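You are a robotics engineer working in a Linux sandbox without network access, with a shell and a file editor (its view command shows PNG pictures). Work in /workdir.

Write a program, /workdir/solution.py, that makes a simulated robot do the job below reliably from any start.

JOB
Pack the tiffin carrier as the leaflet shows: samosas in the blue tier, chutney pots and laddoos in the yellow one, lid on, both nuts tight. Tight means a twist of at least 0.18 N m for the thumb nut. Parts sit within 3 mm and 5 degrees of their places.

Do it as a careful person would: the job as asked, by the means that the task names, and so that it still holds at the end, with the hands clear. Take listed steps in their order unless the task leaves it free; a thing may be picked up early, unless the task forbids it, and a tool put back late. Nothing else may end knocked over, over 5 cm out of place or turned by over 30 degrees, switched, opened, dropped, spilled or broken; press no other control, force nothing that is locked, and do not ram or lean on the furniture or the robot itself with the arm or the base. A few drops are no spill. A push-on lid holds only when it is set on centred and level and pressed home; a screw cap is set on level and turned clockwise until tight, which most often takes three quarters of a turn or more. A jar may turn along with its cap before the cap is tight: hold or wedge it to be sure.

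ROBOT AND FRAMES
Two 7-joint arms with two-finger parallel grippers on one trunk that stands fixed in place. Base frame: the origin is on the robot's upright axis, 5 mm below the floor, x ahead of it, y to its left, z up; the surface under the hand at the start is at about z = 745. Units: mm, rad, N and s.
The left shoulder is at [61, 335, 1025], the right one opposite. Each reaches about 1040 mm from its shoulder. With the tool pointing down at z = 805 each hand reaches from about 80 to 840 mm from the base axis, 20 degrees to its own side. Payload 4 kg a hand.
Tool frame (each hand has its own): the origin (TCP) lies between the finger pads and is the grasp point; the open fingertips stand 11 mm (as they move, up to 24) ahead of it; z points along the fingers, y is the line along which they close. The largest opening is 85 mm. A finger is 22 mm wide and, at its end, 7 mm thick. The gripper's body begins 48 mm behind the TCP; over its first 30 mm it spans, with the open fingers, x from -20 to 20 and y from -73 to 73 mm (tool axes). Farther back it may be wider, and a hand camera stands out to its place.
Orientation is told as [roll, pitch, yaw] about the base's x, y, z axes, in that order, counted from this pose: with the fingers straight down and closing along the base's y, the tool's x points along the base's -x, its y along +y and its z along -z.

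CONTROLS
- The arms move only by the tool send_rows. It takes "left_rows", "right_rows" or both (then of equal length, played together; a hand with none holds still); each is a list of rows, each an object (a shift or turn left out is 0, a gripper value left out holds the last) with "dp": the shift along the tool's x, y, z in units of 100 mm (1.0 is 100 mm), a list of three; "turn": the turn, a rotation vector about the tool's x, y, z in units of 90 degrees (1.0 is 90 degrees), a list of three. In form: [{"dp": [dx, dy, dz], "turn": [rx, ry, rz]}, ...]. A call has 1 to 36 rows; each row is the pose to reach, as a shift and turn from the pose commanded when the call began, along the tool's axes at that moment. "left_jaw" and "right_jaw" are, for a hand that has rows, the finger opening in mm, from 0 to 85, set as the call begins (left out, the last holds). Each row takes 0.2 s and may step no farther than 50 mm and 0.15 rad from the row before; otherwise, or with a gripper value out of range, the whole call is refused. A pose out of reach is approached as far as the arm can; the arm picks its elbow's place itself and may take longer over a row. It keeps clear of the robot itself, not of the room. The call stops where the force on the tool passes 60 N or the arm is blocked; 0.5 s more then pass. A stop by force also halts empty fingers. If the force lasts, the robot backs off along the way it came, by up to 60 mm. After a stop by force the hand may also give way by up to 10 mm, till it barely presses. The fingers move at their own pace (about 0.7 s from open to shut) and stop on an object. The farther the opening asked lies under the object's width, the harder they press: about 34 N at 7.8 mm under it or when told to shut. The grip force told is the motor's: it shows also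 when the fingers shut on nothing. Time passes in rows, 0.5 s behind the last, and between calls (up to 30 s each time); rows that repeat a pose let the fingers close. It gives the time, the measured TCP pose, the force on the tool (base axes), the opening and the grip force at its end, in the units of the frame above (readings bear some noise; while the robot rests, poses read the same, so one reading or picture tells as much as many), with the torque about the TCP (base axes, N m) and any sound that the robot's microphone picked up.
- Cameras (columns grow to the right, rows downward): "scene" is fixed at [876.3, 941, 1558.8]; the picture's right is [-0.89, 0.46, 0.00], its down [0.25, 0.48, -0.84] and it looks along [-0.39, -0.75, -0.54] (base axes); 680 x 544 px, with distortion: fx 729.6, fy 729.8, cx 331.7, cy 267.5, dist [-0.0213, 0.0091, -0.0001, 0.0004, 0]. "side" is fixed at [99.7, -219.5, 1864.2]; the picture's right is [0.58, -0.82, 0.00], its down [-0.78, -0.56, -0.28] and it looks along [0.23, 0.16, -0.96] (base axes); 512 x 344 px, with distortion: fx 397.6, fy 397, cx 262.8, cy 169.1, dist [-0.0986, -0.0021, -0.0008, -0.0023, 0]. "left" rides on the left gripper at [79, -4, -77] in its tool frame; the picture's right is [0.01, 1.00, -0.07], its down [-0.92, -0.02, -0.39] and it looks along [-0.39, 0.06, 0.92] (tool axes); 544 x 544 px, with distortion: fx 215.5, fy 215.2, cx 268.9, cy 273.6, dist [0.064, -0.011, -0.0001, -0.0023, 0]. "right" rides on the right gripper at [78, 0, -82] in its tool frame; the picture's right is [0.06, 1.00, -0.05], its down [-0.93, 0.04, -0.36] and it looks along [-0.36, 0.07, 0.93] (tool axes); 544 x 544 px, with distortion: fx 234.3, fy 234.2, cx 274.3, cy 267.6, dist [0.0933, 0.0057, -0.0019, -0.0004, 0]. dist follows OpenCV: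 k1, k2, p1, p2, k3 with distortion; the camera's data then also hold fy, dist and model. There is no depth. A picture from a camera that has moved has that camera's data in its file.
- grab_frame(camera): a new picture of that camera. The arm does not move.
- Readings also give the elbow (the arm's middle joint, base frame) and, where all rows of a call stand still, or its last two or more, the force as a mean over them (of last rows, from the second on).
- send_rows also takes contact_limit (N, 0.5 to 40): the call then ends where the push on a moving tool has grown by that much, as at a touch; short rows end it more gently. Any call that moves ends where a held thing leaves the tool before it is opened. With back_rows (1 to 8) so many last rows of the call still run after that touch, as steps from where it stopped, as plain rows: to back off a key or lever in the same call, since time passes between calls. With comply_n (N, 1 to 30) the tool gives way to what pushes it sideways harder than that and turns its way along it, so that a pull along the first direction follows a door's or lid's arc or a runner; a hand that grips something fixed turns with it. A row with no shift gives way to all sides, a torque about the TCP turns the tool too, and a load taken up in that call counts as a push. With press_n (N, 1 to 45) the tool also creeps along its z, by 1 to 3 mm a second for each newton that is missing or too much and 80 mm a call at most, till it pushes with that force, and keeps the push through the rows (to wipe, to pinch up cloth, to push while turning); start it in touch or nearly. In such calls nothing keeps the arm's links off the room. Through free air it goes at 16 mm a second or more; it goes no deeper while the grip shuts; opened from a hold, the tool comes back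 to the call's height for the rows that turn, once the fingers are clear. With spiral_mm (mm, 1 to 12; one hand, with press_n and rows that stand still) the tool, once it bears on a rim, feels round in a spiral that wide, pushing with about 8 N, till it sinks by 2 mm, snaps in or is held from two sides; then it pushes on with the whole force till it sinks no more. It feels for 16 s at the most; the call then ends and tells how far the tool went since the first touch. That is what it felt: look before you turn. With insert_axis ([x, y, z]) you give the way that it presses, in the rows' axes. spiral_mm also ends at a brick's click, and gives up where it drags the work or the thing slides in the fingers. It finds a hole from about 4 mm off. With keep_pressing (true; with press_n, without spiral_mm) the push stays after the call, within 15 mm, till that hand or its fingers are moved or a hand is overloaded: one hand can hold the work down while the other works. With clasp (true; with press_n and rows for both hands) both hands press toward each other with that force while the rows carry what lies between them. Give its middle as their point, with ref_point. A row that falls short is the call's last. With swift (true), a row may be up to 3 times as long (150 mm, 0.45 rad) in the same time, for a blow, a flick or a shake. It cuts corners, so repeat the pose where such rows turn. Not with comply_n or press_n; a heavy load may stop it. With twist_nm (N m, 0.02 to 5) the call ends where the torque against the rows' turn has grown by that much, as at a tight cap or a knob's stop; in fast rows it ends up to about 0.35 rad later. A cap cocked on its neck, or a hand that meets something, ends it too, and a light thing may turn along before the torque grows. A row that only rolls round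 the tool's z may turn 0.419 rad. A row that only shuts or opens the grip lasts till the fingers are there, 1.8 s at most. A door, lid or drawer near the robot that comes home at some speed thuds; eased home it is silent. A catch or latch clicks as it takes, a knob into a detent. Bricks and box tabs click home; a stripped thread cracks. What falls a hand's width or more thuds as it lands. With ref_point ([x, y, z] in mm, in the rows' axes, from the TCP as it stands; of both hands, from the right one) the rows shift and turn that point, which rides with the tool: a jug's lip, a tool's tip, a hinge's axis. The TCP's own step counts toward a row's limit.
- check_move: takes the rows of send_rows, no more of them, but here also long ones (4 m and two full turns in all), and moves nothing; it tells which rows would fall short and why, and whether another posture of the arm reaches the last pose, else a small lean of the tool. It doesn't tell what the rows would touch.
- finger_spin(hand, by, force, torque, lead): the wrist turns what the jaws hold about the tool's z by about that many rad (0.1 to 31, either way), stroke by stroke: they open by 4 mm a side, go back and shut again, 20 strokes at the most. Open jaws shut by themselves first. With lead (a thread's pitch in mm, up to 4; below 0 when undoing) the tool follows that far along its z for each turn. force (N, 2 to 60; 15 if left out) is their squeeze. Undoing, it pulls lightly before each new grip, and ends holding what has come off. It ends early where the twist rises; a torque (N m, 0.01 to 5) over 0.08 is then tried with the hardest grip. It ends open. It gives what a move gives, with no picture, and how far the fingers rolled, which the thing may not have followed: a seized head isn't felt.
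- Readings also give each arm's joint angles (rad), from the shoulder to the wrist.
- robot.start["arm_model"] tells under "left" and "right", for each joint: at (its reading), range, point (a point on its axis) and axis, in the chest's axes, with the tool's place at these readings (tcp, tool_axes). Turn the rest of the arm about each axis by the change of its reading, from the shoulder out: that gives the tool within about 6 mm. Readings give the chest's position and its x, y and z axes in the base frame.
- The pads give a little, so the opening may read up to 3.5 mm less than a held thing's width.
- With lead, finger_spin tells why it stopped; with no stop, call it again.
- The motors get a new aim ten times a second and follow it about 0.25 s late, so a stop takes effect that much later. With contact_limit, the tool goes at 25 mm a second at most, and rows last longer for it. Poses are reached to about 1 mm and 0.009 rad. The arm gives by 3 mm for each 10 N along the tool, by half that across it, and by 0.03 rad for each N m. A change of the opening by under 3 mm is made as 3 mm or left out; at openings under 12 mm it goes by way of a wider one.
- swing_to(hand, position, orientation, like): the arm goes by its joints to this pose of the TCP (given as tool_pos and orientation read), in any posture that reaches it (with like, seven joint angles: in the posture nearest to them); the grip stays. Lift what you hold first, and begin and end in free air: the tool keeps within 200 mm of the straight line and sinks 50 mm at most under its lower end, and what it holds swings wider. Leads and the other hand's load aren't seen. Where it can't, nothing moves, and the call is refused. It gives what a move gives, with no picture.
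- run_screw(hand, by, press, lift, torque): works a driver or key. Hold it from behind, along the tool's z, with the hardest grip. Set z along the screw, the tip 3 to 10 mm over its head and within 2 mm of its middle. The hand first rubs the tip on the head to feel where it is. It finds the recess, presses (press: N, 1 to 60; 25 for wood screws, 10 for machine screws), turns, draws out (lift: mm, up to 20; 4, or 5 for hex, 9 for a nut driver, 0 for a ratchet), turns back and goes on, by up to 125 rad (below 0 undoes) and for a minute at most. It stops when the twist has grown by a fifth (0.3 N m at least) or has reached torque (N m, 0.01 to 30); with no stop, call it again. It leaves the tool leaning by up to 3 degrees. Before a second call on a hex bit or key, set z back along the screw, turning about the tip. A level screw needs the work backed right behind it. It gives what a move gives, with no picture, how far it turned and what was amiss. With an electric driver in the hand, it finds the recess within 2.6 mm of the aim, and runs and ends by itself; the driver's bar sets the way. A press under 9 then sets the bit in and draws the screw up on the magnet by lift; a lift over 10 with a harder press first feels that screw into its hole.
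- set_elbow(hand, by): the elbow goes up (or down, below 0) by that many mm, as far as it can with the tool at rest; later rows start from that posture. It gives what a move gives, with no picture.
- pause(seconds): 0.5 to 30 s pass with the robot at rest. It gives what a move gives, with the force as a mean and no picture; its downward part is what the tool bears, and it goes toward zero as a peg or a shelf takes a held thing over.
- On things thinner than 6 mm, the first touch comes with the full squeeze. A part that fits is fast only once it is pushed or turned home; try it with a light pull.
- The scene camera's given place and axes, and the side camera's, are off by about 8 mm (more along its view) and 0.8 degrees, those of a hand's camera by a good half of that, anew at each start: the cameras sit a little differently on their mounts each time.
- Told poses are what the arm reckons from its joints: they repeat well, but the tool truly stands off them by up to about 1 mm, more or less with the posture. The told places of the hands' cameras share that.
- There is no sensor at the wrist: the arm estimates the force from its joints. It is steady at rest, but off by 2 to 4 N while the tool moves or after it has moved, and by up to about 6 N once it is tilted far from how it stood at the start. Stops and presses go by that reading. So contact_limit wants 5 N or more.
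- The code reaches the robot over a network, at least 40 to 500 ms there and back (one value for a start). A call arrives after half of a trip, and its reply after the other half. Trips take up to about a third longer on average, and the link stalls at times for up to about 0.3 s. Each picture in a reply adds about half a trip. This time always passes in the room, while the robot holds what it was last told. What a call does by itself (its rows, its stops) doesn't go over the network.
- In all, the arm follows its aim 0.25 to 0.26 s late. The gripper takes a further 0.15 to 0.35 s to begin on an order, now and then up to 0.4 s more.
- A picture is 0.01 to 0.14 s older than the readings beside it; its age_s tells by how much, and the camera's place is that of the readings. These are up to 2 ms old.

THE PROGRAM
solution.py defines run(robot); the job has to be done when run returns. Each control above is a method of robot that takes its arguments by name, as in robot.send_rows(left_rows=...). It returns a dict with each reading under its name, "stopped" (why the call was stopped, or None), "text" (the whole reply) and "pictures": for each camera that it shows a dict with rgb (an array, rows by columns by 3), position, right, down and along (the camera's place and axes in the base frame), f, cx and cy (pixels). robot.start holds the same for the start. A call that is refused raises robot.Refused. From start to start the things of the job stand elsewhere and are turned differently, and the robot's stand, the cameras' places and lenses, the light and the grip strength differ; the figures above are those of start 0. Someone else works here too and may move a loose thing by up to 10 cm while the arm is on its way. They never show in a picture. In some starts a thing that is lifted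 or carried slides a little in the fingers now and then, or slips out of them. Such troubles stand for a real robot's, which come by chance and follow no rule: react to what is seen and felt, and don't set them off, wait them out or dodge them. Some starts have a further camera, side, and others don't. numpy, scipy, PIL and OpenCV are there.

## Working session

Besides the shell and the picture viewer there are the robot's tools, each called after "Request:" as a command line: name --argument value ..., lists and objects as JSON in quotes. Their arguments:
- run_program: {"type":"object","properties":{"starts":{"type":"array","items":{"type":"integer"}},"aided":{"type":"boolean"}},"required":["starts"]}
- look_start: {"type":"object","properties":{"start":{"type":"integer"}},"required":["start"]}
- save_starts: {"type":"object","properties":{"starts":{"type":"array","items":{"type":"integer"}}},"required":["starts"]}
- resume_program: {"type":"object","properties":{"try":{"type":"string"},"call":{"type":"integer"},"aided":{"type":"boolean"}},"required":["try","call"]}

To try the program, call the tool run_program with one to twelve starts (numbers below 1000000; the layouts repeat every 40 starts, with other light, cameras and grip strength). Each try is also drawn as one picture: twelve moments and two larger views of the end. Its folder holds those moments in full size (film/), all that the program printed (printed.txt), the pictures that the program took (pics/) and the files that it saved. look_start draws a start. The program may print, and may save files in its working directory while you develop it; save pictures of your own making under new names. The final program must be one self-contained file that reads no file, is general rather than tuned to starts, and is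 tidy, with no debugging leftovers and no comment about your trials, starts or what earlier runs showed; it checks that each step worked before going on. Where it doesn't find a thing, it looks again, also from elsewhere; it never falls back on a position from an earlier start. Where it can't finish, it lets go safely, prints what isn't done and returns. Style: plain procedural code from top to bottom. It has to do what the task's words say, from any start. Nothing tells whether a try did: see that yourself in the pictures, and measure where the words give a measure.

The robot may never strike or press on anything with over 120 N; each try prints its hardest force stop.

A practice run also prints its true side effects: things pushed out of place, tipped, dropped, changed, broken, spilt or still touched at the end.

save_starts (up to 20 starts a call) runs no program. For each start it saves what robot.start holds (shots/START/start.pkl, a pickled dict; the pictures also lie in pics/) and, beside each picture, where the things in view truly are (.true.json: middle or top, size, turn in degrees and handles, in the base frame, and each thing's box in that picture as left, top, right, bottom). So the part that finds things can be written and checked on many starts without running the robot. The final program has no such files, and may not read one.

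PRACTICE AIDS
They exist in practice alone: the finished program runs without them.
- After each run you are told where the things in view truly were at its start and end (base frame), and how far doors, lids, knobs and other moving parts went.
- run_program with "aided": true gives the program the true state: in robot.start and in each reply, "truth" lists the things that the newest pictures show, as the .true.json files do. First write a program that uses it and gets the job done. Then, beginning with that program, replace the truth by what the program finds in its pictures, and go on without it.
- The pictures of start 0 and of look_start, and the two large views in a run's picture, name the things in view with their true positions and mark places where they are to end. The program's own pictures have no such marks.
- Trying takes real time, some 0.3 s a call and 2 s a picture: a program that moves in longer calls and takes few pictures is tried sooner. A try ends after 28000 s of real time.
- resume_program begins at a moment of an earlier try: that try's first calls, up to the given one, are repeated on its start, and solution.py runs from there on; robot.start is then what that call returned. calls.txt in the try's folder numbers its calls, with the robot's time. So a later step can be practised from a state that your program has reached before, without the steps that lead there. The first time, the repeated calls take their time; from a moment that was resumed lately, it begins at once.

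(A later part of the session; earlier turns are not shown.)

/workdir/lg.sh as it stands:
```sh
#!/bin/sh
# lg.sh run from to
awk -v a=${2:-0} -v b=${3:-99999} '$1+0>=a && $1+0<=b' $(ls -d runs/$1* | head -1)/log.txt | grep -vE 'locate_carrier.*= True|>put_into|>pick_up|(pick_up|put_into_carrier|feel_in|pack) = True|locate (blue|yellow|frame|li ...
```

```bash
cd /workdir && cat dl.sh && wc -l src/*.py && grep -n "" runs/062_start69/log.txt | tail -150 | cut -c1-200
```

```text
#!/bin/sh
./lg.sh $1 ${2:-0} ${3:-9999} 400 | grep -vE 'settle|fit_in_hand|lift_gently|_jaw|contact_limit.*[0-9] *$|look_round|>set_down|>feel_in|>nudge|>push|put_into_carrier|P E.*True|^[a-z]' | sed -e "s/^\([0-9]*\) [0-9]* /\1 /; s/{'contact_limit': \([0-9]*\)}/lim\1/; s/; the commanded.*//; s/\([0-9][0-9]*\)\.[0-9]\?\([] ]\)/\1\2/g" | awk '{k=$1 $3 $NF; if(k!=p || $3!="locate") print; p=k}' | cut -c1-${4:-140}
   74 src/a_head.py
  164 src/b_shapes.py
  445 src/c_vision.py
  373 src/d_motion.py
  238 src/e_plan.py
  564 src/f_job.py
  128 src/g_nuts.py
   57 src/h_run.py
  109 src/z_debug.py
 2152 total
393:1075 1332 p154   inspect right = True [ 0.   1.4 -0.6]P REL aim[ 2.5 -2.1 -2.9] fall[-2.7  0.7  3.6]
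394:1075 1332 p154   plan nut[702.2 -26.3 840.1] y0.8 t11.6 s0.56 E[195.6   6.4 -10.9   0.    0. ] [8] = way(right c23 nut lean0.07 to board[575.   29.  749.5]) 
395:1075 1332 p154   >pick_up nut[702.2 -26.3 840.1] y0.8 t11.6 s0.56 E[195.6   6.4 -10.9   0.    0. ] way(right c23 nut lean0.07 to board[575.   29.  749.5])
396:1080 1341 p155     . r {'right_jaw': 38.3} [700.0, -30.6, 921.3] F [-0.2, -1.6, -0.9] T 0.12  w 38.5 0.0 
397:1081 1342 p156     locate nut[ 779.3 -122.6  855.4] y0.4 t10.9 s0.59 E[266.6  86.4   4.4   0.    0. ] [2] = True 
398:1081 1342 p156     locate nut[715.3  -2.6 844.9] y-0.6 t23.0 s0.70 E[210.   30.9  -6.5   0.    0. ] [1] = True 
399:1081 1342 p156   pick_up = False 
400:1081 1342 p156   plan nut[715.3  -2.6 844.9] y-0.6 t23.0 s0.70 E[210.   30.9  -6.5   0.    0. ] [8] = way(left c37 nut lean0.15 to board[575.   29.  749.5]) 
401:1081 1342 p156   >pick_up nut[715.3  -2.6 844.9] y-0.6 t23.0 s0.70 E[210.   30.9  -6.5   0.    0. ] way(left c37 nut lean0.15 to board[575.   29.  749.5])
402:1085 1348 p157     . l {'left_jaw': 38.3} [708.6, 5.0, 924.7] F [2.2, 0.1, -1.1] T 0.12  w 40.0 0.1 
403:1086 1350 p158     locate nut[715.3  -2.6 844.9] y-0.6 t23.0 s0.70 E[210.   30.9  -6.5   0.    0. ] [2] = False 
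404:1086 1350 p158     locate nut[711.1  15.1 849.8] y-2.1 t26.6 s0.67 E[206.1  49.4  -1.8   0.    0. ] [1] = True 
405:1086 1350 p158   pick_up = False 
406:1086 1350 p158   plan nut[711.1  15.1 849.8] y-2.1 t26.6 s0.67 E[206.1  49.4  -1.8   0.    0. ] [8] = way(left c40 nut lean0.30 to board[575.   29.  749.5]) 
407:1086 1350 p158   >pick_up nut[711.1  15.1 849.8] y-2.1 t26.6 s0.67 E[206.1  49.4  -1.8   0.    0. ] way(left c40 nut lean0.30 to board[575.   29.  749.5])
408:1089 1352 p159     . l {'left_jaw': 38.3} [697.9, 33.7, 929.3] F [1.2, 0.3, -1.0] T 0.11  w 40.0 0.0 
409:1090 1353 p160     locate nut[711.1  15.1 849.8] y-2.1 t26.6 s0.67 E[206.1  49.4  -1.8   0.    0. ] [2] = False 
410:1090 1353 p160     locate nut[711.1  15.1 849.8] y-2.1 t26.6 s0.67 E[206.1  49.4  -1.8   0.    0. ] [1] = False 
411:1096 1362 p163     look_round left [711.1  15.1 849.8] = [3] 
412:1096 1362 p163     locate nut[711.1  15.1 849.8] y-2.1 t26.6 s0.67 E[206.1  49.4  -1.8   0.    0. ] [3] = False 
413:1096 1362 p163     forget nut[711.1  15.1 849.8] y-2.1 t26.6 s0.67 E[206.1  49.4  -1.8   0.    0. ] = None 
414:1096 1362 p163   pick_up = False 
415:1096 1362 p163   forget nut[711.1  15.1 849.8] y-2.1 t26.6 s0.67 E[206.1  49.4  -1.8   0.    0. ] = None 
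416:1096 1362 p163   >search nut
417:1099 1370 p163     . l {'left_jaw': 50.0} [479.1, 319.4, 1069.3] F [1.6, 1.0, -0.6] T 0.17  w 49.9 0.1 
418:1101 1371 p164     ELBOW left [202.0, 467.1, 1397.1] [182.0, 413.0, 1419.1] [-0.548, 0.368, -0.833] [-0.8 -0.7 -0.6]
419:1101 1371 p164     . l {'hand': 'left', 'by': 26.7} [479.2, 319.3, 1069.4] F [1.4, 0.4, -0.2] T 0.06  w 49.9 0.1 
420:1106 1377 p166     . l {'left_jaw': 50.0} [467.7, 39.6, 1068.5] F [1.5, -0.1, -0.8] T 0.01  w 49.9 0.1 
421:1110 1382 p167     . r {'right_jaw': 50.0} [479.5, -319.4, 1069.6] F [0.0, -1.6, -0.1] T 0.07  w 50.4 0.0 
422:1116 1387 p170     . r {'right_jaw': 50.0} [469.6, -39.9, 1070.0] F [-0.2, -1.8, -0.3] T -0.04  w 50.4 0.1 
423:1117 1388 p171       locate lid[ 511.6 -120.2  838.4] y91.4 t0.0 s0.73P E[ 0.6  0.8 -0.6  0.4  0. ] [8] = True 
424:1117 1388 p171     locate_carrier [8] = True frame[ 511.3 -120.3  749.5] y91.8 t0.0 s0.78P E[ 0.3  0.7 -1.4 -0.2  0. ]
425:1117 1388 p171   search = True 
426:1117 1388 p171   plan nut[ 862.8 -235.6  774.5] y0.0 t0.0 s0.57 E[348.8 -26.6 -76.3   0.    0. ] [1] = None 
427:1117 1388 p171   plan nut[ 862.8 -235.6  774.5] y0.0 t0.0 s0.57 E[348.8 -26.6 -76.3   0.    0. ] [8] = way(right c163 nut lean0.40 to board[575.   29.  749.5]) 
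428:1117 1388 p171   >pick_up nut[ 862.8 -235.6  774.5] y0.0 t0.0 s0.57 E[348.8 -26.6 -76.3   0.    0. ] way(right c163 nut lean0.40 to board[575.   29.  749.5])
429:1121 1395 p173     locate nut[ 862.8 -235.6  774.5] y0.0 t0.0 s0.57 E[348.8 -26.6 -76.3   0.    0. ] [2] = False 
430:1121 1395 p173     locate nut[ 862.8 -235.6  774.5] y0.0 t0.0 s0.57 E[348.8 -26.6 -76.3   0.    0. ] [1] = False 
431:1127 1405 p176     look_round right [ 862.8 -235.6  774.5] = [3] 
432:1127 1405 p176     locate nut[ 862.8 -235.6  774.5] y0.0 t0.0 s0.57 E[348.8 -26.6 -76.3   0.    0. ] [3] = False 
433:1127 1405 p176     forget nut[ 862.8 -235.6  774.5] y0.0 t0.0 s0.57 E[348.8 -26.6 -76.3   0.    0. ] = None 
434:1127 1405 p176   pick_up = False 
435:1127 1405 p176   >search nut
436:1131 1413 p176     . l {'left_jaw': 50.0} [479.1, 319.6, 1069.0] F [1.4, 1.1, -1.0] T -0.08  w 49.9 0.1 
437:1137 1418 p179     . l {'left_jaw': 50.0} [467.4, 40.1, 1068.5] F [2.4, 1.1, -0.7] T 0.13  w 49.9 0.0 
438:1141 1423 p180     . r {'right_jaw': 50.0} [479.6, -319.7, 1069.6] F [-0.3, -1.8, 0.1] T -0.01  w 50.4 0.0 
439:1147 1428 p183     . r {'right_jaw': 50.0} [469.1, -39.6, 1070.1] F [0.4, -2.0, 0.1] T 0.07  w 50.4 0.0 
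440:1148 1430 p184       locate lid[ 511.5 -120.1  838.5] y91.3 t0.0 s0.72P E[ 0.5  0.9 -0.5  0.3  0. ] [8] = True 
441:1148 1430 p184     locate_carrier [8] = True frame[ 511.2 -120.2  749.4] y91.7 t0.0 s0.78P E[ 0.2  0.8 -1.4 -0.3  0. ]
442:1148 1430 p184   search = True 
443:1148 1430 p184   plan nut[ 882.3 -120.4  812.5] y0.5 t8.1 s0.68 E[369.3  88.4 -38.4   0.    0. ] [8] = way(left c282 nut lean0.76 to board[575.   29.  749.5]) 
444:1148 1430 p184   >pick_up nut[ 882.3 -120.4  812.5] y0.5 t8.1 s0.68 E[369.3  88.4 -38.4   0.    0. ] way(left c282 nut lean0.76 to board[575.   29.  749.5])
445:1155 1443 p186     locate nut[ 882.3 -120.4  812.5] y0.5 t8.1 s0.68 E[369.3  88.4 -38.4   0.    0. ] [2] = False 
446:1155 1443 p186     locate nut[ 882.3 -120.4  812.5] y0.5 t8.1 s0.68 E[369.3  88.4 -38.4   0.    0. ] [1] = False 
447:1161 1455 p189     look_round left [ 882.3 -120.4  812.5] = [3] 
448:1161 1455 p189     locate nut[ 882.3 -120.4  812.5] y0.5 t8.1 s0.68 E[369.3  88.4 -38.4   0.    0. ] [3] = False 
449:1161 1455 p189     forget nut[ 882.3 -120.4  812.5] y0.5 t8.1 s0.68 E[369.3  88.4 -38.4   0.    0. ] = None 
450:1161 1455 p189   pick_up = False 
451:1161 1455 p189   >search nut
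452:1164 1461 p189     . l {'left_jaw': 50.0} [478.9, 319.5, 1069.1] F [1.8, -0.1, -0.3] T 0.03  w 49.9 0.0 
453:1170 1466 p192     . l {'left_jaw': 50.0} [467.8, 39.3, 1068.1] F [2.0, 1.0, -0.4] T 0.0  w 49.9 0.0 
454:1174 1471 p193     . r {'right_jaw': 50.0} [479.8, -319.6, 1070.2] F [-0.2, -1.4, 0.4] T 0.06  w 50.4 0.1 
455:1180 1476 p196     . r {'right_jaw': 50.0} [469.4, -39.7, 1069.9] F [-0.6, -1.3, 1.2] T 0.02  w 50.4 0.1 
456:1181 1477 p197       locate lid[ 511.5 -120.1  838.4] y91.4 t0.0 s0.74P E[ 0.5  0.9 -0.6  0.4  0. ] [8] = True 
457:1181 1477 p197     locate_carrier [8] = True frame[ 511.2 -120.1  749.4] y91.7 t0.0 s0.78P E[ 0.2  0.9 -1.5 -0.3  0. ]
458:1181 1477 p197   search = True 
459:1181 1477 p197   plan nut[ 880.3 -118.9  813.1] y1.0 t11.1 s0.64 E[367.6  89.5 -37.8   0.    0. ] [8] = way(left c320 nut lean0.75 to board[575.   29.  749.5]) 
460:1181 1477 p197   >pick_up nut[ 880.3 -118.9  813.1] y1.0 t11.1 s0.64 E[367.6  89.5 -37.8   0.    0. ] way(left c320 nut lean0.75 to board[575.   29.  749.5])
461:1188 1491 p199     locate nut[ 880.3 -118.9  813.1] y1.0 t11.1 s0.64 E[367.6  89.5 -37.8   0.    0. ] [2] = False 
462:1188 1491 p199     locate nut[ 880.3 -118.9  813.1] y1.0 t11.1 s0.64 E[367.6  89.5 -37.8   0.    0. ] [1] = False 
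463:1194 1502 p202     look_round left [ 880.3 -118.9  813.1] = [3] 
464:1194 1502 p202     locate nut[ 880.3 -118.9  813.1] y1.0 t11.1 s0.64 E[367.6  89.5 -37.8   0.    0. ] [3] = False 
465:1194 1502 p202     forget nut[ 880.3 -118.9  813.1] y1.0 t11.1 s0.64 E[367.6  89.5 -37.8   0.    0. ] = None 
466:1194 1502 p202   pick_up = False 
467:1194 1502 p202   >search nut
468:1197 1509 p202     . l {'left_jaw': 50.0} [478.9, 318.8, 1069.6] F [0.9, 0.5, -0.8] T 0.04  w 49.9 0.1 
469:1203 1514 p205     . l {'left_jaw': 50.0} [468.2, 39.1, 1068.1] F [0.5, -0.1, 0.2] T 0.07  w 49.9 0.0 
470:1207 1518 p206     . r {'right_jaw': 50.0} [479.7, -319.3, 1069.7] F [-1.1, -2.1, -0.4] T 0.04  w 50.4 0.2 
471:1213 1523 p209     . r {'right_jaw': 50.0} [469.3, -39.3, 1070.4] F [-0.9, -1.5, 0.5] T 0.06  w 50.4 0.2 
472:1214 1524 p210       locate lid[ 511.5 -120.2  838.5] y91.4 t0.0 s0.71P E[ 0.5  0.8 -0.5  0.4  0. ] [8] = True 
473:1214 1524 p210     locate_carrier [8] = True frame[ 511.1 -120.2  749.7] y91.7 t0.0 s0.78P E[ 0.1  0.8 -1.1 -0.3  0. ]
474:1214 1524 p210   search = True 
475:1214 1524 p210   plan nut[ 884.5 -121.5  810.6] y-0.2 t7.9 s0.70 E[371.5  87.8 -40.3   0.    0. ] [8] = way(right c199 nut lean0.48 to board[503.   85.  749.5]) 
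476:1214 1524 p210   >pick_up nut[ 884.5 -121.5  810.6] y-0.2 t7.9 s0.70 E[371.5  87.8 -40.3   0.    0. ] way(right c199 nut lean0.48 to board[503.   85.  749.5])
477:1218 1532 p212     locate nut[ 884.5 -121.5  810.6] y-0.2 t7.9 s0.70 E[371.5  87.8 -40.3   0.    0. ] [2] = False 
478:1218 1532 p212     locate nut[ 884.5 -121.5  810.6] y-0.2 t7.9 s0.70 E[371.5  87.8 -40.3   0.    0. ] [1] = False 
479:1224 1543 p215     look_round right [ 884.5 -121.5  810.6] = [3] 
480:1224 1543 p215     locate nut[ 884.5 -121.5  810.6] y-0.2 t7.9 s0.70 E[371.5  87.8 -40.3   0.    0. ] [3] = False 
481:1224 1543 p215     forget nut[ 884.5 -121.5  810.6] y-0.2 t7.9 s0.70 E[371.5  87.8 -40.3   0.    0. ] = None 
482:1224 1543 p215   pick_up = False 
483:1224 1543 p215   forget nut[ 884.5 -121.5  810.6] y-0.2 t7.9 s0.70 E[371.5  87.8 -40.3   0.    0. ] = None 
484:1224 1543 p215   >search nut
485:1228 1550 p215     . l {'left_jaw': 50.0} [479.4, 318.6, 1069.7] F [0.9, 0.4, -0.6] T -0.12  w 49.9 0.0 
486:1234 1556 p218     . l {'left_jaw': 50.0} [468.4, 39.3, 1067.8] F [1.4, 0.1, -0.7] T 0.15  w 49.9 0.1 
487:1238 1561 p219     . r {'right_jaw': 50.0} [479.8, -319.4, 1069.3] F [0.2, -1.3, -0.2] T 0.17  w 50.4 0.1 
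488:1244 1566 p222     . r {'right_jaw': 50.0} [469.5, -39.1, 1068.9] F [-1.0, -1.0, -1.2] T 0.09  w 50.4 0.0 
489:1245 1568 p223       locate lid[ 511.6 -120.3  838.4] y91.3 t0.0 s0.72P E[ 0.6  0.7 -0.6  0.3  0. ] [8] = True 
490:1245 1568 p223     locate_carrier [8] = True frame[ 511.2 -120.   749.9] y91.5 t0.0 s0.78P E[ 0.2  1.  -1.  -0.5  0. ]
491:1245 1568 p223   search = True 
492:1245 1568 p223   plan nut[ 917.2 -105.4  778.8] y0.0 t0.0 s0.57 E[409.2 -72.4 -72.    0.    0. ] [1] = None 
493:1245 1568 p223   plan nut[ 917.2 -105.4  778.8] y0.0 t0.0 s0.57 E[409.2 -72.4 -72.    0.    0. ] [8] = None 
494:1245 1568 p223   plan nut[ 917.2 -105.4  778.8] y0.0 t0.0 s0.57 E[409.2 -72.4 -72.    0.    0. ] [8] = None 
495:1245 1568 p223   plan nut[ 917.2 -105.4  778.8] y0.0 t0.0 s0.57 E[409.2 -72.4 -72.    0.    0. ] [1] = None 
496:1245 1568 p223   plan nut[ 917.2 -105.4  778.8] y0.0 t0.0 s0.57 E[409.2 -72.4 -72.    0.    0. ] [8] = None 
497:1245 1568 p223   plan nut[ 917.2 -105.4  778.8] y0.0 t0.0 s0.57 E[409.2 -72.4 -72.    0.    0. ] [8] = None 
498:1245 1568 p223   plan nut[ 917.2 -105.4  778.8] y0.0 t0.0 s0.57 E[409.2 -72.4 -72.    0.    0. ] [1] = None 
499:1245 1568 p223   plan nut[ 917.2 -105.4  778.8] y0.0 t0.0 s0.57 E[409.2 -72.4 -72.    0.    0. ] [8] = None 
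500:1245 1568 p223   plan nut[ 917.2 -105.4  778.8] y0.0 t0.0 s0.57 E[409.2 -72.4 -72.    0.    0. ] [8] = None 
501:1245 1568 p223   plan nut[ 917.2 -105.4  778.8] y0.0 t0.0 s0.57 E[409.2 -72.4 -72.    0.    0. ] [1] = None 
502:1245 1568 p223   plan nut[ 917.2 -105.4  778.8] y0.0 t0.0 s0.57 E[409.2 -72.4 -72.    0.    0. ] [8] = None 
503:1245 1568 p223   plan nut[ 917.2 -105.4  778.8] y0.0 t0.0 s0.57 E[409.2 -72.4 -72.    0.    0. ] [8] = None 
504:1245 1568 p223   forget nut[ 917.2 -105.4  778.8] y0.0 t0.0 s0.57 E[409.2 -72.4 -72.    0.    0. ] = None 
505:1245 1568 p223   >search nut
506:1248 1572 p223     . l {'left_jaw': 50.0} [479.6, 318.8, 1069.1] F [1.5, 1.3, -1.4] T -0.1  w 49.9 0.0 
507:1254 1578 p226     . l {'left_jaw': 50.0} [468.3, 39.4, 1068.1] F [1.6, -0.4, -0.4] T -0.24  w 49.9 0.1 
508:1258 1582 p227     . r {'right_jaw': 50.0} [479.7, -319.3, 1070.1] F [0.2, -1.2, -0.2] T 0.06  w 50.4 0.0 
509:1264 1587 p230     . r {'right_jaw': 50.0} [469.6, -39.1, 1069.8] F [-0.4, -2.0, -0.4] T 0.11  w 50.4 0.0 
510:1265 1588 p231       locate lid[ 511.7 -120.2  838.4] y91.3 t0.0 s0.73P E[ 0.7  0.8 -0.6  0.3  0. ] [8] = True 
511:1265 1588 p231     locate_carrier [8] = True frame[ 511.3 -120.3  749.4] y91.5 t0.0 s0.78P E[ 0.3  0.7 -1.4 -0.5  0. ]
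512:1265 1588 p231   search = True 
513:1265 1588 p231   plan nut[ 890.7 -119.3  807.2] y-0.0 t0.0 s0.56 E[376.7  89.7 -43.7   0.    0. ] [1] = None 
514:1265 1588 p231   plan nut[ 890.7 -119.3  807.2] y-0.0 t0.0 s0.56 E[376.7  89.7 -43.7   0.    0. ] [8] = None 
515:1265 1588 p231   plan nut[ 890.7 -119.3  807.2] y-0.0 t0.0 s0.56 E[376.7  89.7 -43.7   0.    0. ] [8] = None 
516:1265 1588 p231   plan nut[ 890.7 -119.3  807.2] y-0.0 t0.0 s0.56 E[376.7  89.7 -43.7   0.    0. ] [1] = None 
517:1265 1588 p231   plan nut[ 890.7 -119.3  807.2] y-0.0 t0.0 s0.56 E[376.7  89.7 -43.7   0.    0. ] [8] = None 
518:1265 1588 p231   plan nut[ 890.7 -119.3  807.2] y-0.0 t0.0 s0.56 E[376.7  89.7 -43.7   0.    0. ] [8] = None 
519:1265 1588 p231   plan nut[ 890.7 -119.3  807.2] y-0.0 t0.0 s0.56 E[376.7  89.7 -43.7   0.    0. ] [1] = None 
520:1265 1588 p231   plan nut[ 890.7 -119.3  807.2] y-0.0 t0.0 s0.56 E[376.7  89.7 -43.7   0.    0. ] [8] = None 
521:1265 1588 p231   plan nut[ 890.7 -119.3  807.2] y-0.0 t0.0 s0.56 E[376.7  89.7 -43.7   0.    0. ] [8] = None 
522:1265 1588 p231   plan nut[ 890.7 -119.3  807.2] y-0.0 t0.0 s0.56 E[376.7  89.7 -43.7   0.    0. ] [1] = None 
523:1265 1588 p231   plan nut[ 890.7 -119.3  807.2] y-0.0 t0.0 s0.56 E[376.7  89.7 -43.7   0.    0. ] [8] = None 
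524:1265 1588 p231   plan nut[ 890.7 -119.3  807.2] y-0.0 t0.0 s0.56 E[376.7  89.7 -43.7   0.    0. ] [8] = None 
525:1265 1588 p231   forget nut[ 890.7 -119.3  807.2] y-0.0 t0.0 s0.56 E[376.7  89.7 -43.7   0.    0. ] = None 
526:1265 1588 p231   >search nut
527:1268 1594 p231     . l {'left_jaw': 50.0} [479.7, 318.6, 1069.2] F [1.7, -0.4, -0.1] T -0.06  w 49.9 0.1 
528:1274 1598 p234     . l {'left_jaw': 50.0} [467.7, 38.9, 1068.4] F [1.4, 1.4, -0.8] T 0.04  w 49.9 0.0 
529:1278 1603 p235     . r {'right_jaw': 50.0} [479.3, -319.1, 1069.0] F [-0.7, -1.6, -0.8] T 0.11  w 50.4 0.0 
530:1284 1608 p238     . r {'right_jaw': 50.0} [470.0, -38.7, 1070.3] F [-0.5, -1.4, -0.3] T 0.04  w 50.4 0.0 
531:1285 1609 p239       locate lid[ 511.6 -120.2  838.5] y91.2 t0.0 s0.72P E[ 0.6  0.8 -0.5  0.2  0. ] [8] = True 
532:1285 1609 p239     locate_carrier [8] = True frame[ 511.5 -120.3  749.4] y91.8 t0.0 s0.78P E[ 0.5  0.7 -1.4 -0.2  0. ]
533:1285 1609 p239   search = True 
534:1285 1609 p239   plan nut[ 882.2 -120.9  812.9] y0.4 t6.1 s0.64 E[368.9  87.9 -37.9   0.    0. ] [8] = way(right c209 nut lean0.45 to board[503.   85.  749.5]) 
535:1285 1609 p239   >pick_up nut[ 882.2 -120.9  812.9] y0.4 t6.1 s0.64 E[368.9  87.9 -37.9   0.    0. ] way(right c209 nut lean0.45 to board[503.   85.  749.5])
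536:1289 1617 p241     locate nut[ 882.2 -120.9  812.9] y0.4 t6.1 s0.64 E[368.9  87.9 -37.9   0.    0. ] [2] = False 
537:1289 1617 p241     locate nut[ 882.2 -120.9  812.9] y0.4 t6.1 s0.64 E[368.9  87.9 -37.9   0.    0. ] [1] = False 
538:1295 1627 p244     look_round right [ 882.2 -120.9  812.9] = [3] 
539:1295 1627 p244     locate nut[ 882.2 -120.9  812.9] y0.4 t6.1 s0.64 E[368.9  87.9 -37.9   0.    0. ] [3] = False 
540:1295 1627 p244     forget nut[ 882.2 -120.9  812.9] y0.4 t6.1 s0.64 E[368.9  87.9 -37.9   0.    0. ] = None 
541:1295 1627 p244   pick_up = False 
542:1295 1627 p244 pack = False 
```

```bash
cd /workdir && cat src/g_nuts.py src/h_run.py
```

```text
# ---------------------------------------------------------------- tightening the nuts

THREAD_PITCH = 1.0
LONG_STROKE, SHORT_STROKE = 2.1, 0.4
SEATING_TWIST = 0.27
TIGHTENING_TWISTS = (0.3,) * 10 + (0.26,) * 6
NUT_OPENING = 37


def nut_gap(nut):
    return nut.p[2] - middle(the("lid"))[2]


def make_turner(hand, nut):
    """Where a hand stands to turn a nut, and the range in which its camera stays clear of the other hand.

    yaw is the tool's at the start of a stroke, and angle tells how far it has turned clockwise from there.
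    """
    p = np.r_[nut.p[:2], middle(the("lid"))[2] + 5 + fingertip(GRIP["nut"][0])] - state.correction[hand][2]
    facing_lid = bearing(the("lid").p - nut.p)
    excess = max(0, winding(hand, p, tool_axes(facing_lid), near=5) - 5.65)
    yaw = facing_lid - excess if hand == "left" else facing_lid + LONG_STROKE
    return SimpleNamespace(hand=hand, p=p, yaw=yaw, stroke=LONG_STROKE - excess, angle=0.0)


def turner_pose(turner, angle):
    return turner.p - THREAD_PITCH * angle / (2 * np.pi) * UP, tool_axes(turner.yaw - angle)


def reach_for_nut(turner):
    """Lowers the open fingers round a nut while the other hand stays where it is. Tells whether they got there."""
    hand = turner.hand
    turner.angle = turner.stroke / 2
    p, R = turner_pose(turner, turner.angle)
    state.resting.discard(hand)
    if not cross(hand, p + 40 * UP, R, NUT_OPENING + 3):
        return False
    settle(hand, p + 24 * UP, R)
    turner.p = turner.p + (state.aim[hand][0] - p) * [1, 1, 0]
    return not move_by(hand, -24 * UP, step=3, contact_limit=6)


def roll(turners, angles, step, jaw, **options):
    """Waits for the jaws, then turns these hands together to these angles. Gives the reason if they were stopped."""
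    count = 1 + int(max(abs(angle - t.angle) for t, angle in zip(turners, angles)) / step)
    paths = {t.hand: [state.aim[t.hand]] * 4 + [turner_pose(t, a) for a in np.linspace(t.angle, angle, count + 1)]
             for t, angle in zip(turners, angles)}
    stopped = play(paths, jaw, **options)
    for t in turners:
        t.angle = wrap(t.yaw - yaw_and_lean(state.aim[t.hand][1])[0])
    return stopped


def has_nut(turner):
    return holds(turner.hand, SimpleNamespace(name="nut", width=GRIP["nut"][0] * state.scale))


def run_down(turners):
    """Turns these hands' nuts in step until one bears on the lid. Tells whether one does."""
    stroke = min(t.stroke for t in turners)
    for _ in range(int(10 * 2 * np.pi / stroke)):
        roll(turners, [0.0] * len(turners), 0.38, NUT_OPENING)
        stopped = roll(turners, [stroke] * len(turners), 0.22, 0, twist_nm=SEATING_TWIST)
        if stopped or not all(map(has_nut, turners)):
            return all(map(has_nut, turners))
    return False


def withstanding(turners, hands, twist):
    """Those of these hands whose nuts, gripped afresh, stop a stroke with this twist.

    The stroke is short, since slipping fingers would wander off the nut in a long one, and all jaws close along the
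    lid's rim, so that the carrier can't swing out of them.
    """
    starts = [0.0 if t.hand == "left" else t.stroke - SHORT_STROKE for t in turners]
    roll(turners, starts, 0.38, NUT_OPENING)
    roll(turners, starts, 0.38, 0)
    return {t.hand for t in turners if t.hand in hands and all(map(has_nut, turners))
            and "torque" in (roll([t], [t.angle + SHORT_STROKE], 0.04, 0, twist_nm=twist) or "")}


def pull_tight(turners):
    """Runs the nuts down till each withstands three twists in a row, as one may be noise. Tells whether both did."""
    loose = set(HANDS)
    for twist in TIGHTENING_TWISTS:
        if not run_down([t for t in turners if t.hand in loose]):
            return False
        firm = loose
        for _ in range(3):
            firm = firm and withstanding(turners, firm, twist)
        loose = loose - firm
        if not loose or not all(map(has_nut, turners)):
            break
    return not loose


def look_at_nuts(nuts):
    """Finds the carrier and notes which nuts are on their rods. Tells whether both are."""
    lid = the("lid")
    views = [tool_axes(bearing(lid.R[:, 0]) + side * np.pi / 2) for side in (-1, 1)]
    for hand in sorted(HANDS, key=lambda h: h in state.resting):
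        pics = look_at_carrier(hand, min(views, key=lambda R: abs(winding(hand, lid.p, R) - 3.5)))
        for nut in nuts:
            nut.packed = locate(nut, pics) and in_place(nut)
        if all(nut.packed for nut in nuts):
            return True
    return False


def tighten_nuts():
    """Tightens both nuts at once, a hand on each, as one alone would lever the tiers up. Tells whether it did."""
    nuts = sorted((t for t in state.things if t.kind == "nut"), key=lambda t: -t.p[1])
    tight = False
    for attempt in range(5):
        if not look_at_nuts(nuts):
            return False
        tight = tight and max(map(nut_gap, nuts)) < 3
        if tight or attempt == 4:
            break
        turners = [make_turner(hand, nut) for hand, nut in zip(HANDS, nuts)]
        tight = all(map(reach_for_nut, sorted(turners, key=lambda t: t.hand in state.resting))) and pull_tight(turners)
        for hand in HANDS:
            if hand not in state.resting:
                set_jaw(hand, NUT_OPENING + 3)
                move_by(hand, 30 * UP, step=8)
    return tight


# ---------------------------------------------------------------- the job

def do_job():
    """Takes the leaflet's steps in their order, going back to one that has come undone."""
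    first_look()
    if not set_up_frame():
        return
    for _ in range(24):
        if not open_steps():
            state.tight = tighten_nuts()
        if not open_steps() or not pack(open_steps()[0]):
            return


def clear_hands():
    """Lowers what a hand may still hold until it rests, lets go and takes the hands away."""
    for hand in HANDS:
        state.aim[hand] = measured(hand)
        if hand not in state.resting:
            if state.held is not None:
                lower_to_rest(hand)
                state.held = None
            set_jaw(hand, opening(hand) + 10)
            move_by(hand, -30 * state.aim[hand][1][:, 2], step=8)
    for hand in HANDS:
        park(hand)


def start_afresh(robot):
    state.robot, state.reading = robot, robot.start
    state.aim = {hand: measured(hand) for hand in HANDS}    # the poses last commanded
    state.resting = set()                                   # the parked hands
    state.white = {}                                        # each camera's colour cast
    state.correction = {hand: np.zeros((4, 3)) for hand in HANDS}
    state.scale, state.board = 1.02, 750.0                  # rough, until the first look has measured them
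    state.things = []
    state.stack = []                                        # the carrier's parts that are in place, from the bottom up
    state.held = state.in_hand = None                       # what a hand holds, and its pose in the tool's axes
    state.doubted = []                                      # sightings of things that couldn't be taken
    state.vacated = []                                      # where the large part taken last came from
    state.fallen = set()                                    # the kinds of things that may lie on another face
    state.setbacks = 0
    state.carrier_lost = state.tight = False
    state.random = np.random.default_rng(0)


def run(robot):
    start_afresh(robot)
    for task in (do_job, clear_hands):
        try:
            task()
        except (robot.Refused, ValueError, LookupError, StopIteration, cv2.error) as error:
            print("The work was broken off:", repr(error))
    to_do = [LEAFLET[kind] for kind in open_steps()] + ["both nuts tight"] * (not state.tight)
    print("Not done: " + "; ".join(to_do) if to_do else "The tiffin carrier is packed and both nuts are tight.")
```

```bash
cd /workdir && sed -n 318,396p runs/062_start69/log.txt | cut -c1-220
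```

```text
970 1185 p135       . r {'contact_limit': 6} [512.1, -121.0, 883.9] F [0.8, -0.6, -0.8] T 0.11  w 13.3 84.8 
970 1187 p135     feel_in = True 
972 1190 p135   put_into_carrier = True 
976 1193 p137     locate lid[ 511.9 -120.3  838.2] y91.5 t0.0 s0.80 E[ 0.9  0.7 -0.8  0.5  0. ] [2] = True 
976 1193 p137       locate lid[ 511.9 -120.3  838.2] y91.5 t0.0 s0.80P E[ 0.9  0.7 -0.8  0.5  0. ] [2] = True 
976 1193 p137     locate_carrier [2] = True frame[ 511.5 -120.6  749.2] y91.5 t0.0 s0.78P E[ 0.5  0.4 -1.7 -0.5  0. ]
976 1193 p137   inspect_part right lid[ 511.9 -120.3  838.2] y91.5 t0.0 s0.80P E[ 0.9  0.7 -0.8  0.5  0. ] = None 
976 1193 p137 pack = True 
976 1193 p137 >pack nut
976 1193 p137   plan nut[462.  -21.2 749.3] y0.0 t0.0 s0.93 E[-0.   0.8 -1.5  0.   0. ] [2] = None 
976 1193 p137   plan nut[462.  -21.2 749.3] y0.0 t0.0 s0.93 E[-0.   0.8 -1.5  0.   0. ] [8] = way(right c45 nut lean0.20 to board[431.    5.  749.5]) 
976 1193 p137   >pick_up nut[462.  -21.2 749.3] y0.0 t0.0 s0.93 E[-0.   0.8 -1.5  0.   0. ] way(right c45 nut lean0.20 to board[431.    5.  749.5])
980 1198 p139     locate nut[462.  -21.2 750. ] y0.0 t0.0 s0.96 E[ 0.   0.8 -0.8  0.   0. ] [2] = True 
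982 1199 p139     . r {'contact_limit': 6} [458.7, -18.1, 778.5] F [0.8, -1.2, -0.7] T 0.17  w 38.0 0.1 
984 1205 p139   pick_up = True 
984 1205 p139   >set_down way(right c45 nut lean0.20 to board[431.    5.  749.5])
986 1208 p140     fit_in_hand right [1] = None nut[431.2   5.6 794.4] y-0.3 t0.5 s0.99 E[ 0.3  0.6 -0.4  0.   0. ] in[ 0.9  0.5 29. ]
987 1208 p140     . r {'contact_limit': 7} [427.0, 8.3, 782.8] F [0.1, -1.8, -1.0] T 0.26  w 25.2 32.6 
988 1211 p140     . r {'contact_limit': 5} [427.4, 8.7, 778.8] F [0.4, -1.8, -0.9] T 0.22  w 25.2 32.8 
994 1220 p142     locate nut[430.5   5.6 749.1] y-0.3 t0.0 s0.96 E[ 0.5  0.6 -1.7  0.   0. ] [2] = True 
994 1220 p142   set_down = True 
994 1220 p142   plan nut[430.5   5.6 749.1] y-0.3 t0.0 s0.96 E[ 0.5  0.6 -1.7  0.   0. ] [2] = way(right c16 nut lean0.00 to frame[ 513.9 -208.8  850.1]) 
994 1220 p142   >pick_up nut[430.5   5.6 749.1] y-0.3 t0.0 s0.96 E[ 0.5  0.6 -1.7  0.   0. ] way(right c16 nut lean0.00 to frame[ 513.9 -208.8  850.1])
998 1224 p144     locate nut[430.6   5.5 749.4] y-0.3 t0.0 s0.94 E[ 0.6  0.5 -1.4  0.   0. ] [2] = True 
1000 1225 p144     . r {'contact_limit': 6} [430.3, 5.6, 776.9] F [0.7, 0.0, -0.4] T 0.11  w 38.5 0.1 
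1002 1231 p144   pick_up = True 
1002 1231 p144   >put_into_carrier way(right c16 nut lean0.00 to frame[ 513.9 -208.8  850.1])
1006 1236 p146     fit_in_hand right [2] = None nut[ 465.8 -182.5  893.6] y-45.5 t0.4 s0.92 E[ 0.9  0.5 -1.2  0.   0. ] in[ 0.   0.6 27.7]
1006 1236 p146       locate lid[ 512.  -120.6  838. ] y91.5 t0.0 s0.83P E[ 1.   0.4 -1.   0.5  0. ] [2] = True 
1006 1236 p146     locate_carrier [2] = True frame[ 512.  -120.9  749. ] y91.7 t0.0 s0.78P E[ 1.   0.1 -1.9 -0.3  0. ]
1007 1237 p146     >feel_in way(right c16 nut lean0.00 to frame[ 514.7 -209.   849.9]) [ 514.1 -209.   877.6]  8.001048689207913
1008 1239 p146       settle right [ 514.1 -209.   889.6]  0.0 = None e[-0.3 -0.2 -0.2] [ 2.2  4.9 -0.8]
1009 1239 p146       . r {'contact_limit': 5} [514.1, -209.1, 880.8] F [-0.3, -1.7, -0.2] T 0.23  w 25.2 32.3 
1010 1241 p146       . r {'contact_limit': 6} [513.8, -209.3, 877.5] F [-0.5, -2.7, 2.4] T 0.19  w 25.2 31.7 
1010 1243 p146     feel_in = True 
1012 1246 p146   put_into_carrier = True 
1016 1249 p148       locate lid[ 512.1 -120.9  838.3] y91.5 t0.0 s0.79P E[ 1.1  0.1 -0.7  0.5  0. ] [2] = True 
1016 1249 p148     locate_carrier [2] = True frame[ 512.2 -120.8  749.4] y92.2 t0.0 s0.78P E[ 1.2  0.2 -1.5  0.2  0. ]
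1016 1249 p148     locate nut[ 514.4 -208.9  850.1] y-45.3 t0.0 s0.63 E[ 0.4  0.1 -0.7  0.   0. ] [2] = True 
1016 1249 p148   inspect right = True [-0.1 -1.1 -0.2]P REL aim[-0.3  1.3  0.5] fall[ 0.4 -0.2 -0.4]
1016 1249 p148   plan nut[ 343.6 -304.6  749.1] y-0.0 t0.0 s0.94 E[ 0.6  0.4 -1.7  0.   0. ] [1] = way(right c14 nut lean0.00 to frame[508.8 -32.7 850.3]) 
1016 1249 p148   >pick_up nut[ 343.6 -304.6  749.1] y-0.0 t0.0 s0.94 E[ 0.6  0.4 -1.7  0.   0. ] way(right c14 nut lean0.00 to frame[508.8 -32.7 850.3])
1021 1257 p149     . r {'right_jaw': 38.3} [383.5, -304.8, 922.0] F [0.1, -0.9, 0.1] T 0.1  w 38.5 0.1 
1022 1258 p149     . r {'right_jaw': 38.3} [343.2, -304.5, 922.1] F [-0.5, -2.0, -1.1] T 0.17  w 38.5 0.0 
1024 1261 p150     locate nut[ 343.1 -304.8  749.6] y-0.0 t0.0 s0.97 E[ 0.1  0.2 -1.2  0.   0. ] [2] = True 
1026 1262 p150     . r {'contact_limit': 6} [341.9, -304.1, 777.7] F [-0.1, -1.2, -1.0] T 0.2  w 38.5 0.1 
1028 1268 p150   pick_up = True 
1028 1268 p150   >put_into_carrier way(right c14 nut lean0.00 to frame[508.8 -32.7 850.3])
1035 1275 p152     fit_in_hand right [2] = None nut[542.8 -51.6 892.5] y44.8 t0.4 s0.98 E[-0.2 -1.6  2.7  0.   0. ] in[ 2.2  0.3 28.2]
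1035 1275 p152       locate lid[ 511.4 -120.4  838.2] y91.3 t0.0 s0.81P E[ 0.4  0.6 -0.8  0.3  0. ] [2] = True 
1035 1275 p152     locate_carrier [2] = True frame[ 511.2 -120.7  749.1] y91.4 t0.0 s0.78P E[ 0.2  0.3 -1.8 -0.6  0. ]
1036 1277 p152     >feel_in way(right c14 nut lean0.00 to frame[509.  -32.5 850. ]) [508.9 -30.3 878.2]  8.001048689207913
1040 1283 p152       settle right [508.9 -30.3 890.2]  0.0 = None e[-0.4 -0.1  0.1] [-1.   4.9 -3.5]
1041 1283 p152       . r {'contact_limit': 5} [508.3, -30.4, 889.2] F [0.5, -1.0, -0.2] T 0.13  w 25.2 32.7 stopped in row 6 (right hand): the force on the tool changed by as much as was asked; the commanded pose now lie
1045 1290 p152       settle right [508.3 -29.7 890.2]  0.0 = None e[0.3 0.  0.1] [ 2.   0.4 -4.5]
1046 1290 p152       . r {'contact_limit': 5} [508.5, -29.9, 889.5] F [-0.2, -0.9, 0.4] T 0.12  w 25.2 32.9 stopped in row 6 (right hand): the force on the tool changed by as much as was asked; the commanded pose now lie
1050 1298 p152       settle right [509.  -31.4 890.2]  0.0 = None e[-0.4  0.2 -0.6] [-0.  -0.   3.5]
1051 1298 p152       . r {'contact_limit': 5} [508.6, -32.0, 887.2] F [-0.1, -2.6, -0.9] T 0.1  w 25.2 32.5 stopped in row 7 (right hand): the force on the tool changed by as much as was asked; the commanded pose now lie
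1054 1304 p152       settle right [509.7 -29.2 890.2]  0.0 = None e[-0.  -0.  -0.1] [-0.  -0.  -1.5]
1055 1304 p152       . r {'contact_limit': 5} [510.1, -29.1, 889.4] F [-1.1, -2.2, -0.1] T 0.17  w 25.2 32.1 stopped in row 5 (right hand): the force on the tool changed by as much as was asked; the commanded pose now li
1057 1308 p152       settle right [507.3 -30.5 890.2]  0.0 = None e[-0.1 -0.2 -0.1] [2.5 2.6 5.5]
1058 1308 p152       . r {'contact_limit': 5} [507.5, -30.7, 889.6] F [-0.9, -2.3, 0.4] T 0.07  w 25.2 32.9 stopped in row 5 (right hand): the force on the tool changed by as much as was asked; the commanded pose now lie
1061 1313 p152       settle right [510.4 -31.2 890.2]  0.0 = None e[ 0.2 -0.4  0.4] [ 3.3 -1.4 -4.5]
1062 1313 p152       . r {'contact_limit': 5} [510.9, -31.1, 889.5] F [-1.1, -0.9, 0.6] T 0.07  w 25.2 32.7 stopped in row 6 (right hand): the force on the tool changed by as much as was asked; the commanded pose now lie
1064 1318 p152       settle right [508.4 -28.4 890.2]  0.0 = None e[-0.3  0.2 -0.2] [-1.6 -2.4  2.5]
1065 1318 p152       . r {'contact_limit': 5} [507.9, -28.3, 889.7] F [-0.2, -0.4, 0.6] T 0.13  w 25.2 32.5 stopped in row 5 (right hand): the force on the tool changed by as much as was asked; the commanded pose now lie
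1067 1322 p152       settle right [507.9 -32.1 890.2]  0.0 = None e[ 0.3 -0.2 -0.1] [ 0.8 -3.9 -4.5]
1068 1322 p152       . r {'contact_limit': 5} [508.1, -32.5, 881.2] F [-1.5, -1.5, 0.0] T 0.24  w 25.2 32.4 
1069 1324 p152       . r {'contact_limit': 6} [508.1, -32.5, 881.2] F [-0.6, -1.0, 0.3] T 0.22  w 25.2 33.1 stopped in row 6 (right hand): the force on the tool changed by as much as was asked; the commanded pose now lie
1069 1326 p152     feel_in = True 
1071 1330 p152   put_into_carrier = True 
1075 1332 p154       locate lid[ 511.5 -120.3  838.1] y91.5 t0.0 s0.80P E[ 0.5  0.7 -0.9  0.5  0. ] [2] = True 
1075 1332 p154     locate_carrier [2] = True frame[ 511.5 -120.2  749.1] y91.0 t0.0 s0.78P E[ 0.5  0.8 -1.7 -1.   0. ]
1075 1332 p154     locate nut[508.5 -32.  849.5] y44.5 t0.0 s0.93 E[ 0.5  1.  -1.4  0.   0. ] [2] = True 
1075 1332 p154     locate nut[702.2 -26.3 840.1] y0.8 t11.6 s0.56P E[195.6   6.4 -10.9   0.    0. ] [2] = True 
1075 1332 p154   inspect right = True [ 0.   1.4 -0.6]P REL aim[ 2.5 -2.1 -2.9] fall[-2.7  0.7  3.6]
1075 1332 p154   plan nut[702.2 -26.3 840.1] y0.8 t11.6 s0.56 E[195.6   6.4 -10.9   0.    0. ] [8] = way(right c23 nut lean0.07 to board[575.   29.  749.5]) 
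1075 1332 p154   >pick_up nut[702.2 -26.3 840.1] y0.8 t11.6 s0.56 E[195.6   6.4 -10.9   0.    0. ] way(right c23 nut lean0.07 to board[575.   29.  749.5])
1080 1341 p155     . r {'right_jaw': 38.3} [700.0, -30.6, 921.3] F [-0.2, -1.6, -0.9] T 0.12  w 38.5 0.0 
```

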